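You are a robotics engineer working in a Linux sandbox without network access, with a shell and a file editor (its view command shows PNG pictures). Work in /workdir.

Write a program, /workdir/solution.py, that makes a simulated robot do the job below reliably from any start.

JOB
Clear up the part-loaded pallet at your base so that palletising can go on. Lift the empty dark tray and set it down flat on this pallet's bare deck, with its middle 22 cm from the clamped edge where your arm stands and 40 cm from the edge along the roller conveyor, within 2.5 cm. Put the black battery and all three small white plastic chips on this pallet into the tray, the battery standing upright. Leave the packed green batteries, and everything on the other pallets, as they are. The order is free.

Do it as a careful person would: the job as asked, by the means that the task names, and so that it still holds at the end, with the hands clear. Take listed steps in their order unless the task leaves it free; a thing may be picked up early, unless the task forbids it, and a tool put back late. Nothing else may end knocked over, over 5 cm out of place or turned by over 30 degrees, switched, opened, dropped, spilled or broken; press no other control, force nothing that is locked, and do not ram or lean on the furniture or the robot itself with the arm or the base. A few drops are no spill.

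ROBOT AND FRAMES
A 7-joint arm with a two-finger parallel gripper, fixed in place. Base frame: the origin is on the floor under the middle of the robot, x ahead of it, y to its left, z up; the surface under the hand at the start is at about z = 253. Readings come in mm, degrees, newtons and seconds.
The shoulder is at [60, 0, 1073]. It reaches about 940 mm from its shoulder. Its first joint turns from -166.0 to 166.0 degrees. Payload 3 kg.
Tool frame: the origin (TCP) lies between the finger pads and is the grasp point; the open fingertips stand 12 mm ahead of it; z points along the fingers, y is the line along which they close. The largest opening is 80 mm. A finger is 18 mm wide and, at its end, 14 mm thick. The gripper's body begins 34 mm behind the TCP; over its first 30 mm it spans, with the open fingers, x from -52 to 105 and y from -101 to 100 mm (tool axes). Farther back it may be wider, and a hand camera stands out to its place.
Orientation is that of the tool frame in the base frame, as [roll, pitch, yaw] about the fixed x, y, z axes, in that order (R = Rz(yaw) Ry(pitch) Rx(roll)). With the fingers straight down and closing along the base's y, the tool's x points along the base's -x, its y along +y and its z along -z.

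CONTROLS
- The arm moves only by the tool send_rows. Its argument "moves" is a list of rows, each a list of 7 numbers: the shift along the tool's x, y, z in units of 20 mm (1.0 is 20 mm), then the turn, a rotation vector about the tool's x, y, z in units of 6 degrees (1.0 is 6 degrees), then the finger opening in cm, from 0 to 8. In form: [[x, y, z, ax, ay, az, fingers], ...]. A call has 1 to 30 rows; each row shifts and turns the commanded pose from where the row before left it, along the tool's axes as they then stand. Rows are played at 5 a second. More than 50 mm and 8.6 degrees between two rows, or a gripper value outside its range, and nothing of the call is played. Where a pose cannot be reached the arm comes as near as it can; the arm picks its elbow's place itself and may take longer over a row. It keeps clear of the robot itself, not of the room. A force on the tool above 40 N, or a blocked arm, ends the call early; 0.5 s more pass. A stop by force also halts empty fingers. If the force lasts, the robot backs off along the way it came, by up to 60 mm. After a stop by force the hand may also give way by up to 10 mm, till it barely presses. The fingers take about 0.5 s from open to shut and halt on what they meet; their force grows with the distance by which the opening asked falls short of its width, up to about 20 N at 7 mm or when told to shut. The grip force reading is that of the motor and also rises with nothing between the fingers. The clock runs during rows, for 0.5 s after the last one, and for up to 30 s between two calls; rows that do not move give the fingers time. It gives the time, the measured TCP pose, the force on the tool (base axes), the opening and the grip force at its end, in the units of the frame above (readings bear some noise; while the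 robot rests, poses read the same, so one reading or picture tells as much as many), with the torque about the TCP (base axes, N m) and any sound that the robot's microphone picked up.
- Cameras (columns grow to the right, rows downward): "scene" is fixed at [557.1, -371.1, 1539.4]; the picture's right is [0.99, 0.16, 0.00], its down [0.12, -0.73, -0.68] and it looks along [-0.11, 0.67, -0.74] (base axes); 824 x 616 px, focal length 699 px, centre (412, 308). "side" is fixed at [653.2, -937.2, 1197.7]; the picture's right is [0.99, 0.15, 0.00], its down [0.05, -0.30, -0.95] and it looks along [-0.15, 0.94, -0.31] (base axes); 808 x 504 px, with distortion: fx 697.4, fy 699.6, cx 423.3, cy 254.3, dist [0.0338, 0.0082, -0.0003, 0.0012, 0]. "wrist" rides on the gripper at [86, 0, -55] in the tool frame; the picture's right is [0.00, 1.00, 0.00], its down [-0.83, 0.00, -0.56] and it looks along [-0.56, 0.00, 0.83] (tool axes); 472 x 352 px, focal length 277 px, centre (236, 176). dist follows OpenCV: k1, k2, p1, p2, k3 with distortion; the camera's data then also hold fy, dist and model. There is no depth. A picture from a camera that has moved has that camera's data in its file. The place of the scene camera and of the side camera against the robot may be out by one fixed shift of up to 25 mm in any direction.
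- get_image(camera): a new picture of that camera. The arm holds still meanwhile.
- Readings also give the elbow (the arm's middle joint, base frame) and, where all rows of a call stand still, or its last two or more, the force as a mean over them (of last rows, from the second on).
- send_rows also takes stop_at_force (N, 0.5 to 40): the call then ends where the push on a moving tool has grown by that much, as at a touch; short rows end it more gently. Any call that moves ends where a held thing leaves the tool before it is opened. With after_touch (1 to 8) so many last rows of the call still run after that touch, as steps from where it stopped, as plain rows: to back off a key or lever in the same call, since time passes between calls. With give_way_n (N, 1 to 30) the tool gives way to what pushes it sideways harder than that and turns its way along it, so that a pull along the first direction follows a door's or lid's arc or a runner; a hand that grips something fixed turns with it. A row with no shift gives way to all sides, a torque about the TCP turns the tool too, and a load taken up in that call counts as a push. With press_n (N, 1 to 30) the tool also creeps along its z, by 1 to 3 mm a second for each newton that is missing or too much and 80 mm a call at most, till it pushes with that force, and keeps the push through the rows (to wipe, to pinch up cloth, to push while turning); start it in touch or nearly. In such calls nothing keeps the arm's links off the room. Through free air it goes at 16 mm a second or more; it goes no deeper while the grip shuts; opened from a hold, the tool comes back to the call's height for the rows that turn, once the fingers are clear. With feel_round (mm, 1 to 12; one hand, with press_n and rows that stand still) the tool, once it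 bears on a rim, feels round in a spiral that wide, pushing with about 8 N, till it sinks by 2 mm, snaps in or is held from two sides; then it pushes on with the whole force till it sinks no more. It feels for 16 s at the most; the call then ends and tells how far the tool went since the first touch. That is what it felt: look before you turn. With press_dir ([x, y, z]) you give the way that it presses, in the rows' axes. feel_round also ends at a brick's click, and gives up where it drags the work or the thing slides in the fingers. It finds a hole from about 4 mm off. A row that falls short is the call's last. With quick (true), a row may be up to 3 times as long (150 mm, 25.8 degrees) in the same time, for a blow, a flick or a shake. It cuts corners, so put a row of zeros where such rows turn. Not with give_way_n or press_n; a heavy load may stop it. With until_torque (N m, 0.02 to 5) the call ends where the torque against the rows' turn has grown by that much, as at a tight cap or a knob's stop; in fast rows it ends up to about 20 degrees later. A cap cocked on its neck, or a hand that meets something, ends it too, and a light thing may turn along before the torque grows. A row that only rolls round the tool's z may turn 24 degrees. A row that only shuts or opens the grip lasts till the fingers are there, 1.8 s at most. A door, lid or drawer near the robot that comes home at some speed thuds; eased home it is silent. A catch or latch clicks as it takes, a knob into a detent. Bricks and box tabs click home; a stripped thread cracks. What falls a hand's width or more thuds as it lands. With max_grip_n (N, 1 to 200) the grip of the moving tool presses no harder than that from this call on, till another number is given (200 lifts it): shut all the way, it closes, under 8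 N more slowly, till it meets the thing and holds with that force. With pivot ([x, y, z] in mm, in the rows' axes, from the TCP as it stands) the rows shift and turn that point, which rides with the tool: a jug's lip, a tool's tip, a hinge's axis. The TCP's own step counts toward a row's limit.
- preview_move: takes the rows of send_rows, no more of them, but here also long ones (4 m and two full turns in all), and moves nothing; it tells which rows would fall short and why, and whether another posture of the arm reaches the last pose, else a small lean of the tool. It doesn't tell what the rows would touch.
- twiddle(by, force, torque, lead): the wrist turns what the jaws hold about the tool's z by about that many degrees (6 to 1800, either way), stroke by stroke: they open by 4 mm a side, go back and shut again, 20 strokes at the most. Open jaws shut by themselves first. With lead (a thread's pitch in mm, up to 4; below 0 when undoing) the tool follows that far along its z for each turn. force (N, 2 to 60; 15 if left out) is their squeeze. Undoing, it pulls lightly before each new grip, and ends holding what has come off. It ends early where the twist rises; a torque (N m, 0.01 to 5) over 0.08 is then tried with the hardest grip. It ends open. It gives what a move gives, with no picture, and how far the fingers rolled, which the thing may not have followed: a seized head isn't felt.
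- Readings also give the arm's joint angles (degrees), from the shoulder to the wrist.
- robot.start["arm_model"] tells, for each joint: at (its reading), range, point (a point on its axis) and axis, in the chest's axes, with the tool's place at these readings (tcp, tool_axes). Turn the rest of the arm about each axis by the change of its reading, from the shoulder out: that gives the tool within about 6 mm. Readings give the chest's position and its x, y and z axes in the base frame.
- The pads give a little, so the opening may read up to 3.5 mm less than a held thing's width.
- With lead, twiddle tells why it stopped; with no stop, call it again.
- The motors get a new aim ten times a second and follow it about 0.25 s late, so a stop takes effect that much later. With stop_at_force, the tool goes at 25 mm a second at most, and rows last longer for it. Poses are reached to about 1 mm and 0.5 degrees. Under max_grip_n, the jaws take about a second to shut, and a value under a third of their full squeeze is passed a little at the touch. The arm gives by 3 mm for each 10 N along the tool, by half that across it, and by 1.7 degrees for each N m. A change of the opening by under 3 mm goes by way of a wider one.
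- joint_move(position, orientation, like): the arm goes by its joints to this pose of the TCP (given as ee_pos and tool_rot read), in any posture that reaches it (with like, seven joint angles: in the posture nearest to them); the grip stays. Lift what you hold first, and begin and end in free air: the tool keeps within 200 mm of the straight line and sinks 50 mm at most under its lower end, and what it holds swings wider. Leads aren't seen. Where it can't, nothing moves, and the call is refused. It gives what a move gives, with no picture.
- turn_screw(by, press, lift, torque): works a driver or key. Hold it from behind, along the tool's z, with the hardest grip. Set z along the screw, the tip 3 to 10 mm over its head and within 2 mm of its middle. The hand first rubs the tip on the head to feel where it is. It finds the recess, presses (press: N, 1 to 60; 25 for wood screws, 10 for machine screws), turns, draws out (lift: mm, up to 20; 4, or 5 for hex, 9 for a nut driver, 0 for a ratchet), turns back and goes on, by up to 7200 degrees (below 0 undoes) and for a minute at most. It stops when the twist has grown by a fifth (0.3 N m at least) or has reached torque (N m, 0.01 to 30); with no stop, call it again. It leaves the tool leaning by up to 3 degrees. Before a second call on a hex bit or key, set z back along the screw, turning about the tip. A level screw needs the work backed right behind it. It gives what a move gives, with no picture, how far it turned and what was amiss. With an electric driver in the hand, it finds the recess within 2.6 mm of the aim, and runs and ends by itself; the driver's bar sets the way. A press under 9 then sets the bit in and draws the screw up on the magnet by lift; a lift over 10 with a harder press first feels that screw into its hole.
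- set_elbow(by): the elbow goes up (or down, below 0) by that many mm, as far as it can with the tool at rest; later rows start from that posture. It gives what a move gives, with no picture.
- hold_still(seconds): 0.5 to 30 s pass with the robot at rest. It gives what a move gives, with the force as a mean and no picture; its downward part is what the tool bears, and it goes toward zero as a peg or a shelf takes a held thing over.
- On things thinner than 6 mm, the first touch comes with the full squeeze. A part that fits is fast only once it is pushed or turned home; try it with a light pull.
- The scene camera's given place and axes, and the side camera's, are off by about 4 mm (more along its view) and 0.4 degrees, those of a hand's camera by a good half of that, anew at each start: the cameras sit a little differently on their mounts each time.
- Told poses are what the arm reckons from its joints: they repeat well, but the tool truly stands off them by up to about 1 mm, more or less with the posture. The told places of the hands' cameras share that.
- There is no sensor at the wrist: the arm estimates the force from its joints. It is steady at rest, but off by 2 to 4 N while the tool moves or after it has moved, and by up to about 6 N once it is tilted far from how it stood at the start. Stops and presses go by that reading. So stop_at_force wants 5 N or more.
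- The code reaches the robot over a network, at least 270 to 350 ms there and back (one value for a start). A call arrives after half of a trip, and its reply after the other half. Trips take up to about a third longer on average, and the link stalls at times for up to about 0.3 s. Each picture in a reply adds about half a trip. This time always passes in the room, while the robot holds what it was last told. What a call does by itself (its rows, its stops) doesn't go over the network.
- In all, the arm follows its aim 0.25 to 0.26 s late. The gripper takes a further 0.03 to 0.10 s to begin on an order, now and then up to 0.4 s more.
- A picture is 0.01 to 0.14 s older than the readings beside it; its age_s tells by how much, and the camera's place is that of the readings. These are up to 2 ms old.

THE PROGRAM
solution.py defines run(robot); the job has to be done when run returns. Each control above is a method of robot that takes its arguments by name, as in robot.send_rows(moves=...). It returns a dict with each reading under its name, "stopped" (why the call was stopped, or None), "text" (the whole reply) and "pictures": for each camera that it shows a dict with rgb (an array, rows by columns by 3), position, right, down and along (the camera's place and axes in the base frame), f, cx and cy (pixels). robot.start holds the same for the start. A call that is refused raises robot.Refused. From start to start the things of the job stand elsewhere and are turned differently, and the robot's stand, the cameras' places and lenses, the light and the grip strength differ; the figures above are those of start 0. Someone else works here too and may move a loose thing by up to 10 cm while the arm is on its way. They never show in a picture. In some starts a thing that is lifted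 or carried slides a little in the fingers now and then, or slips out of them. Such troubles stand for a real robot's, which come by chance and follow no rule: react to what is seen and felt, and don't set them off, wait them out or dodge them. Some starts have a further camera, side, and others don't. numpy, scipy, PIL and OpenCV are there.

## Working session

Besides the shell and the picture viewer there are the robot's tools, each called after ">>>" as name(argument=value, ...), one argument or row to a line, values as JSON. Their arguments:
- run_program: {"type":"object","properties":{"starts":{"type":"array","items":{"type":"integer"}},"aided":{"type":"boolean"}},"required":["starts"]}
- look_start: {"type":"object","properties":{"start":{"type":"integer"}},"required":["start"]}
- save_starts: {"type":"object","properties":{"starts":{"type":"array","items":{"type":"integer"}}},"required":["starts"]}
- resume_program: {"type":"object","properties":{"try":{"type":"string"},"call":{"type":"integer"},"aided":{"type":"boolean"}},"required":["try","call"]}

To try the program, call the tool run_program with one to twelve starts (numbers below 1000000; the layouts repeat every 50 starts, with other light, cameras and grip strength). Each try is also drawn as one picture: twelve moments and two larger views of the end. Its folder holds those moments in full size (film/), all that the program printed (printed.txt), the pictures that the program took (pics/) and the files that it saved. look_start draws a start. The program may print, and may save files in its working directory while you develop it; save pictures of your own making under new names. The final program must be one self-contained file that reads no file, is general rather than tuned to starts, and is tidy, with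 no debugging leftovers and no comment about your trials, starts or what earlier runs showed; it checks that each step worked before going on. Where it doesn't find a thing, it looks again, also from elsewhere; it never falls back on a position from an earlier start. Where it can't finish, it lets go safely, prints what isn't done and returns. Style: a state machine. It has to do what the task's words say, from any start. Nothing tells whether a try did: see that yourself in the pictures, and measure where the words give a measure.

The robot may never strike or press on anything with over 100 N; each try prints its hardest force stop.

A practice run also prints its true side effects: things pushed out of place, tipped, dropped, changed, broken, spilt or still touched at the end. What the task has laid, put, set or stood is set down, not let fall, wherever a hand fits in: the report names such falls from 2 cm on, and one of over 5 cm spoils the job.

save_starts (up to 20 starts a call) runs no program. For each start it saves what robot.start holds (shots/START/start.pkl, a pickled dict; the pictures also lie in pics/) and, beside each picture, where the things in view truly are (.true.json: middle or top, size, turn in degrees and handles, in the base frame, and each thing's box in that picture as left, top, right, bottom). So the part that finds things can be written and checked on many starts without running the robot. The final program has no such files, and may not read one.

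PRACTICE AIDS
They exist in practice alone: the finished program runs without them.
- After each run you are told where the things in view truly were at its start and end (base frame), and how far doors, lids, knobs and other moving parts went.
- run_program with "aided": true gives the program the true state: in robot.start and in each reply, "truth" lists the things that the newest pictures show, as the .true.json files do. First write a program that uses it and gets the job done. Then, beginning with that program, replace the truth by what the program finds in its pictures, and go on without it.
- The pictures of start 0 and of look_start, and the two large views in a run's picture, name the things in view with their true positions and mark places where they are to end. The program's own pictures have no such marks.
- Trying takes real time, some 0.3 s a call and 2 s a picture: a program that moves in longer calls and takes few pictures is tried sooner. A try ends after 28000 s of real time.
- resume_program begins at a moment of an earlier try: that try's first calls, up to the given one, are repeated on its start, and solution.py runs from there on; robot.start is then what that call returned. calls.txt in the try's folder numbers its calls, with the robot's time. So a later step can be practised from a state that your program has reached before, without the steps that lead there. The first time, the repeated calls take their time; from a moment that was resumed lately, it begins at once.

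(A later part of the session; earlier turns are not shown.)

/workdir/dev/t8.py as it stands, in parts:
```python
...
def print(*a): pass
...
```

View /workdir/dev/ends.png

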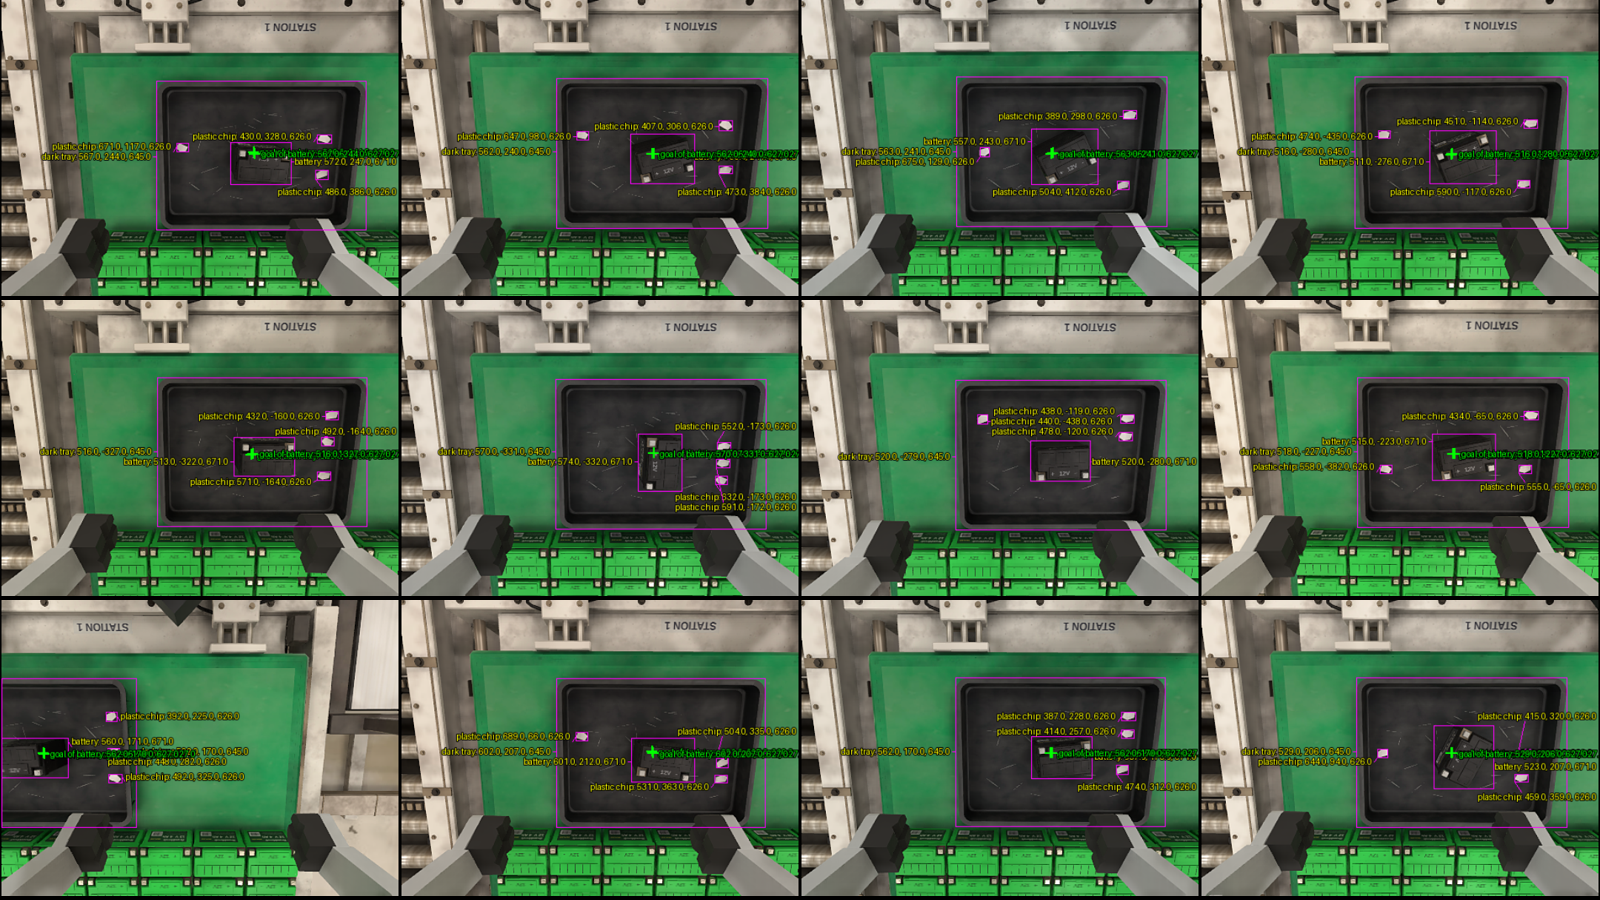

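```bash
cd /workdir && cat > dev/peek.py <<'E'
from PIL import Image
import numpy as np
def run(robot):
    for c in ('scene','wrist','side'):
        try:
            p=robot.get_image(camera=c)['pictures'][c]
            Image.fromarray(np.asarray(p['rgb'],np.uint8)).save(f'peek_{c}.png')
        except Exception as e: print(e)
    print(robot.start['text'][:900])
E
cp dev/peek.py solution.py
```

```text
(no output)
```

>>> resume_program(
  try="028_start42",
  call=120,
)

```text
start 42: the program ran to its end; ended at 266 s after 3 calls; force stops 1, the hardest at 40 N; side effects: none; picture: runs/029_start42/film.png
truly, at the start (base frame, mm): dark tray middle [860.0, -200.0, 730.0], turned -90.0 degrees; near left pallet top [490.0, -234.0, 620.0], turned -90.0 degrees; plastic chip middle [427.0, -132.0, 622.0], turned -159.0 degrees; plastic chip middle [432.0, -330.0, 622.0], turned -163.0 degrees; plastic chip middle [508.0, 198.0, 622.0], turned 127.0 degrees; battery middle [353.0, 104.0, 667.0], turned -91.0 degrees
truly, at the end (base frame, mm): dark tray middle [516.0, -327.0, 645.0], turned -90.0 degrees; near left pallet top [490.0, -234.0, 620.0], turned -90.0 degrees; plastic chip middle [571.0, -164.0, 626.0], turned -88.0 degrees; plastic chip middle [492.0, -164.0, 626.0], turned -106.0 degrees; plastic chip middle [508.0, 198.0, 622.0], turned 127.0 degrees; battery middle [349.0, 107.0, 667.0], turned -88.0 degrees; pallet clamp middle [277.0, 110.0, 581.0], slid to -0.2 (shut 0.0, open 45.0); light green battery middle [742.0, 71.0, 662.0], turned -90.0 degrees; light green battery middle [742.0, 185.0, 662.0], turned -90.0 degrees; light green battery middle [742.0, -44.0, 662.0], turned -90.0 degrees
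truly, parts that move: pallet clamp slides from 0 (shut) to 45 (open) mm: -0.2 at the start, -0.2 to -0.2 on the way, -0.2 at the end
clock: 264.3
ee_pos: [350.3, 101.8, 725.1]
tool_rot: [179.9, -15.0, -91.1]
force: [-1.1, 0.2, 1.1]
wrist_torque: [0.07, -0.05, -0.01]
gripper_width: 68.3
finger_force: 0.1
joint angles: [-21.8, 28.6, 32.3, 153.9, -83.2, 29.8, 1.5]
elbow: [273.9, -38.0, 1316.9]
joints allow a turn about the tool's z of: [120.0, -210.0]
chest position: [-0.1, 0.0, 1073.2]
chest axes: [[1.0, 0.0, 0.0], [0.0, 1.0, 0.0], [0.0, 0.0, 1.0]]
stops so far: 1, the hardest at 40 N
stopped in row 6: the force on the tool passed its limit at 40 N (the readings are from after the stop); the commanded pose is now the measured one
```

```bash
cd /workdir && cp dev/final_v2.py solution.py && ls -d runs/029* && ls runs/029*/
```

```text
runs/029_start42
calls.txt
film
film.png
peek_scene.png
peek_side.png
peek_wrist.png
pics
printed.txt
solution.py
```

```bash
cd /workdir && python3 - <<'E'
from PIL import Image
d='runs/029_start42/'
a=Image.open(d+'peek_scene.png'); b=Image.open(d+'peek_side.png'); c=Image.open(d+'peek_wrist.png')
import glob
p=sorted(glob.glob('runs/028_start42/pics/*_wrist.png'))
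import json
print(a.size,b.size,c.size,[x[-13:-10] for x in p])
W=Image.new('RGB',(1640,980)); W.paste(a,(0,0)); W.paste(b,(830,0)); W.paste(c,(0,620))
W.save('dev/p.png')
E
```

```text
(824, 616) (808, 504) (472, 352) ['000', '002', '004', '007', '009', '011', '014', '017', '021', '036', '040', '043', '045', '049', '064', '067', '069', '072', '075', '095', '097', '099', '103', '116', '119', '121', '125', '138', '140', '142', '147', '157', '159', '161', '165', '177', '180', '182', '186', '199', '201', '203']
```

View /workdir/dev/p.png

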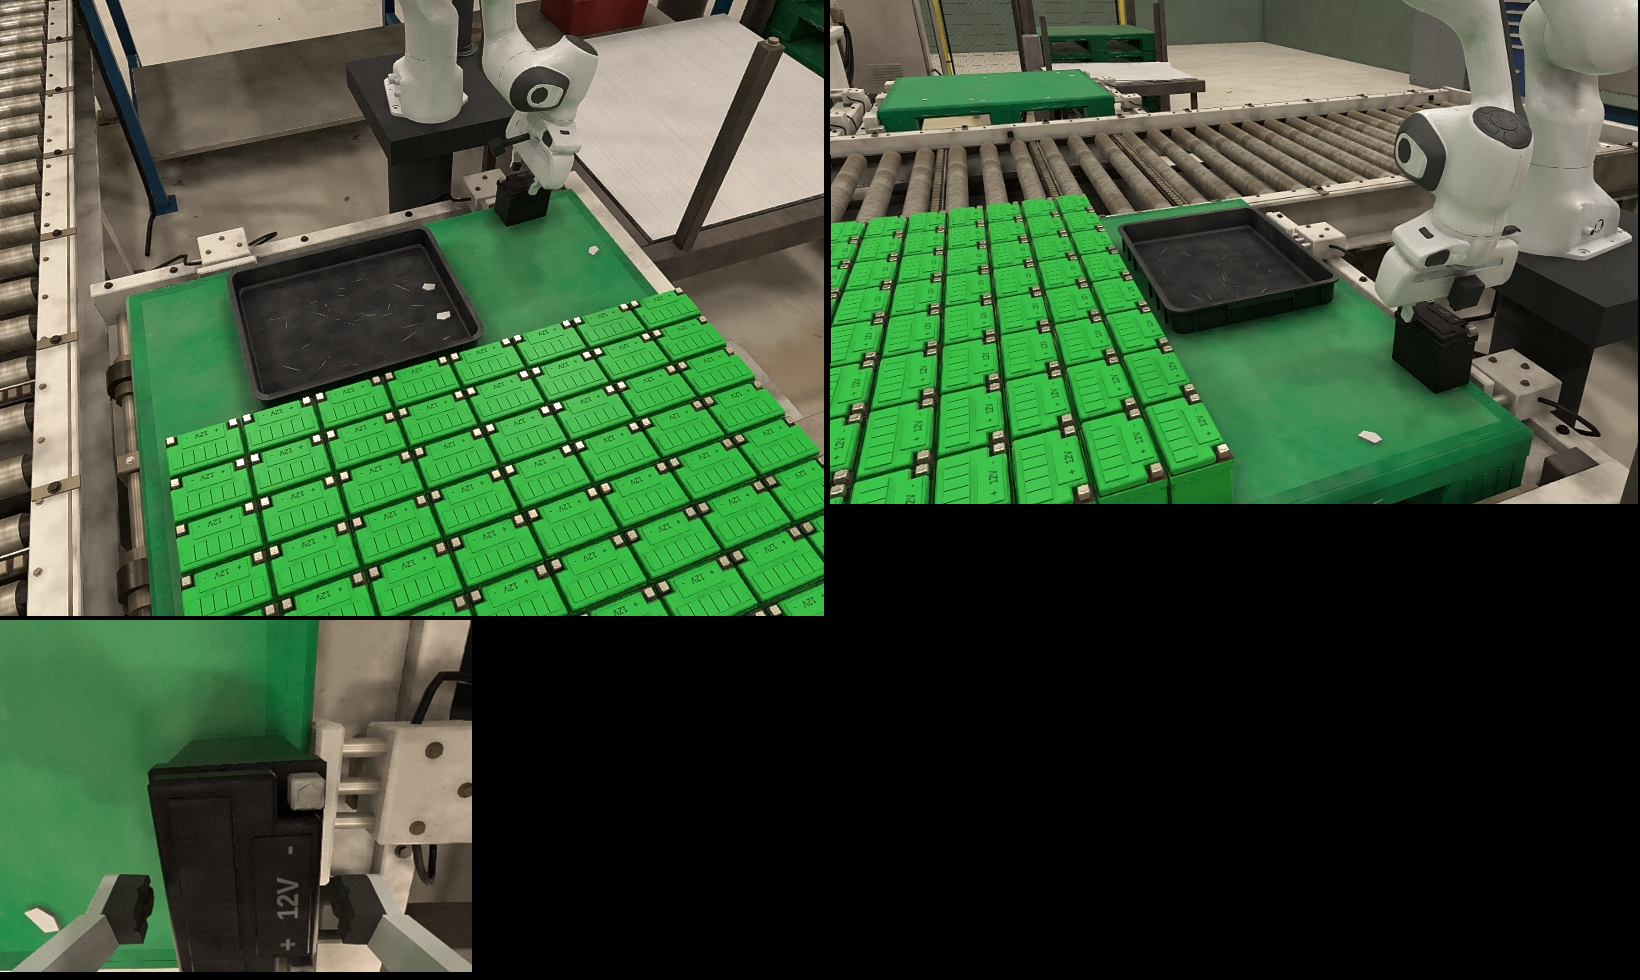

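```bash
cd /workdir && cmp solution.py runs/028_start49/solution.py && cmp solution.py runs/027_start150/solution.py && echo "identical to the tested file"; grep -nE 'note\(|truth|open\(|_Spy|debug' solution.py; wc -l solution.py; for f in runs/027_*/printed.txt runs/028_*/printed.txt; do echo "$(basename $(dirname $f)) slips=$(grep -cE 'left the tool|slipped out|not come up|passed its limit' $f) misses=$(grep -cE 'missed it|no longer lies' $f)"; done | awk '{if($2!="slips=0")s++; if($3!="misses=0")m++} END{print NR" tries; with slips:",s,"; with misses:",m}'
```

```text
identical to the tested file
1300 solution.py
24 tries; with slips: 8 ; with misses: 8
```

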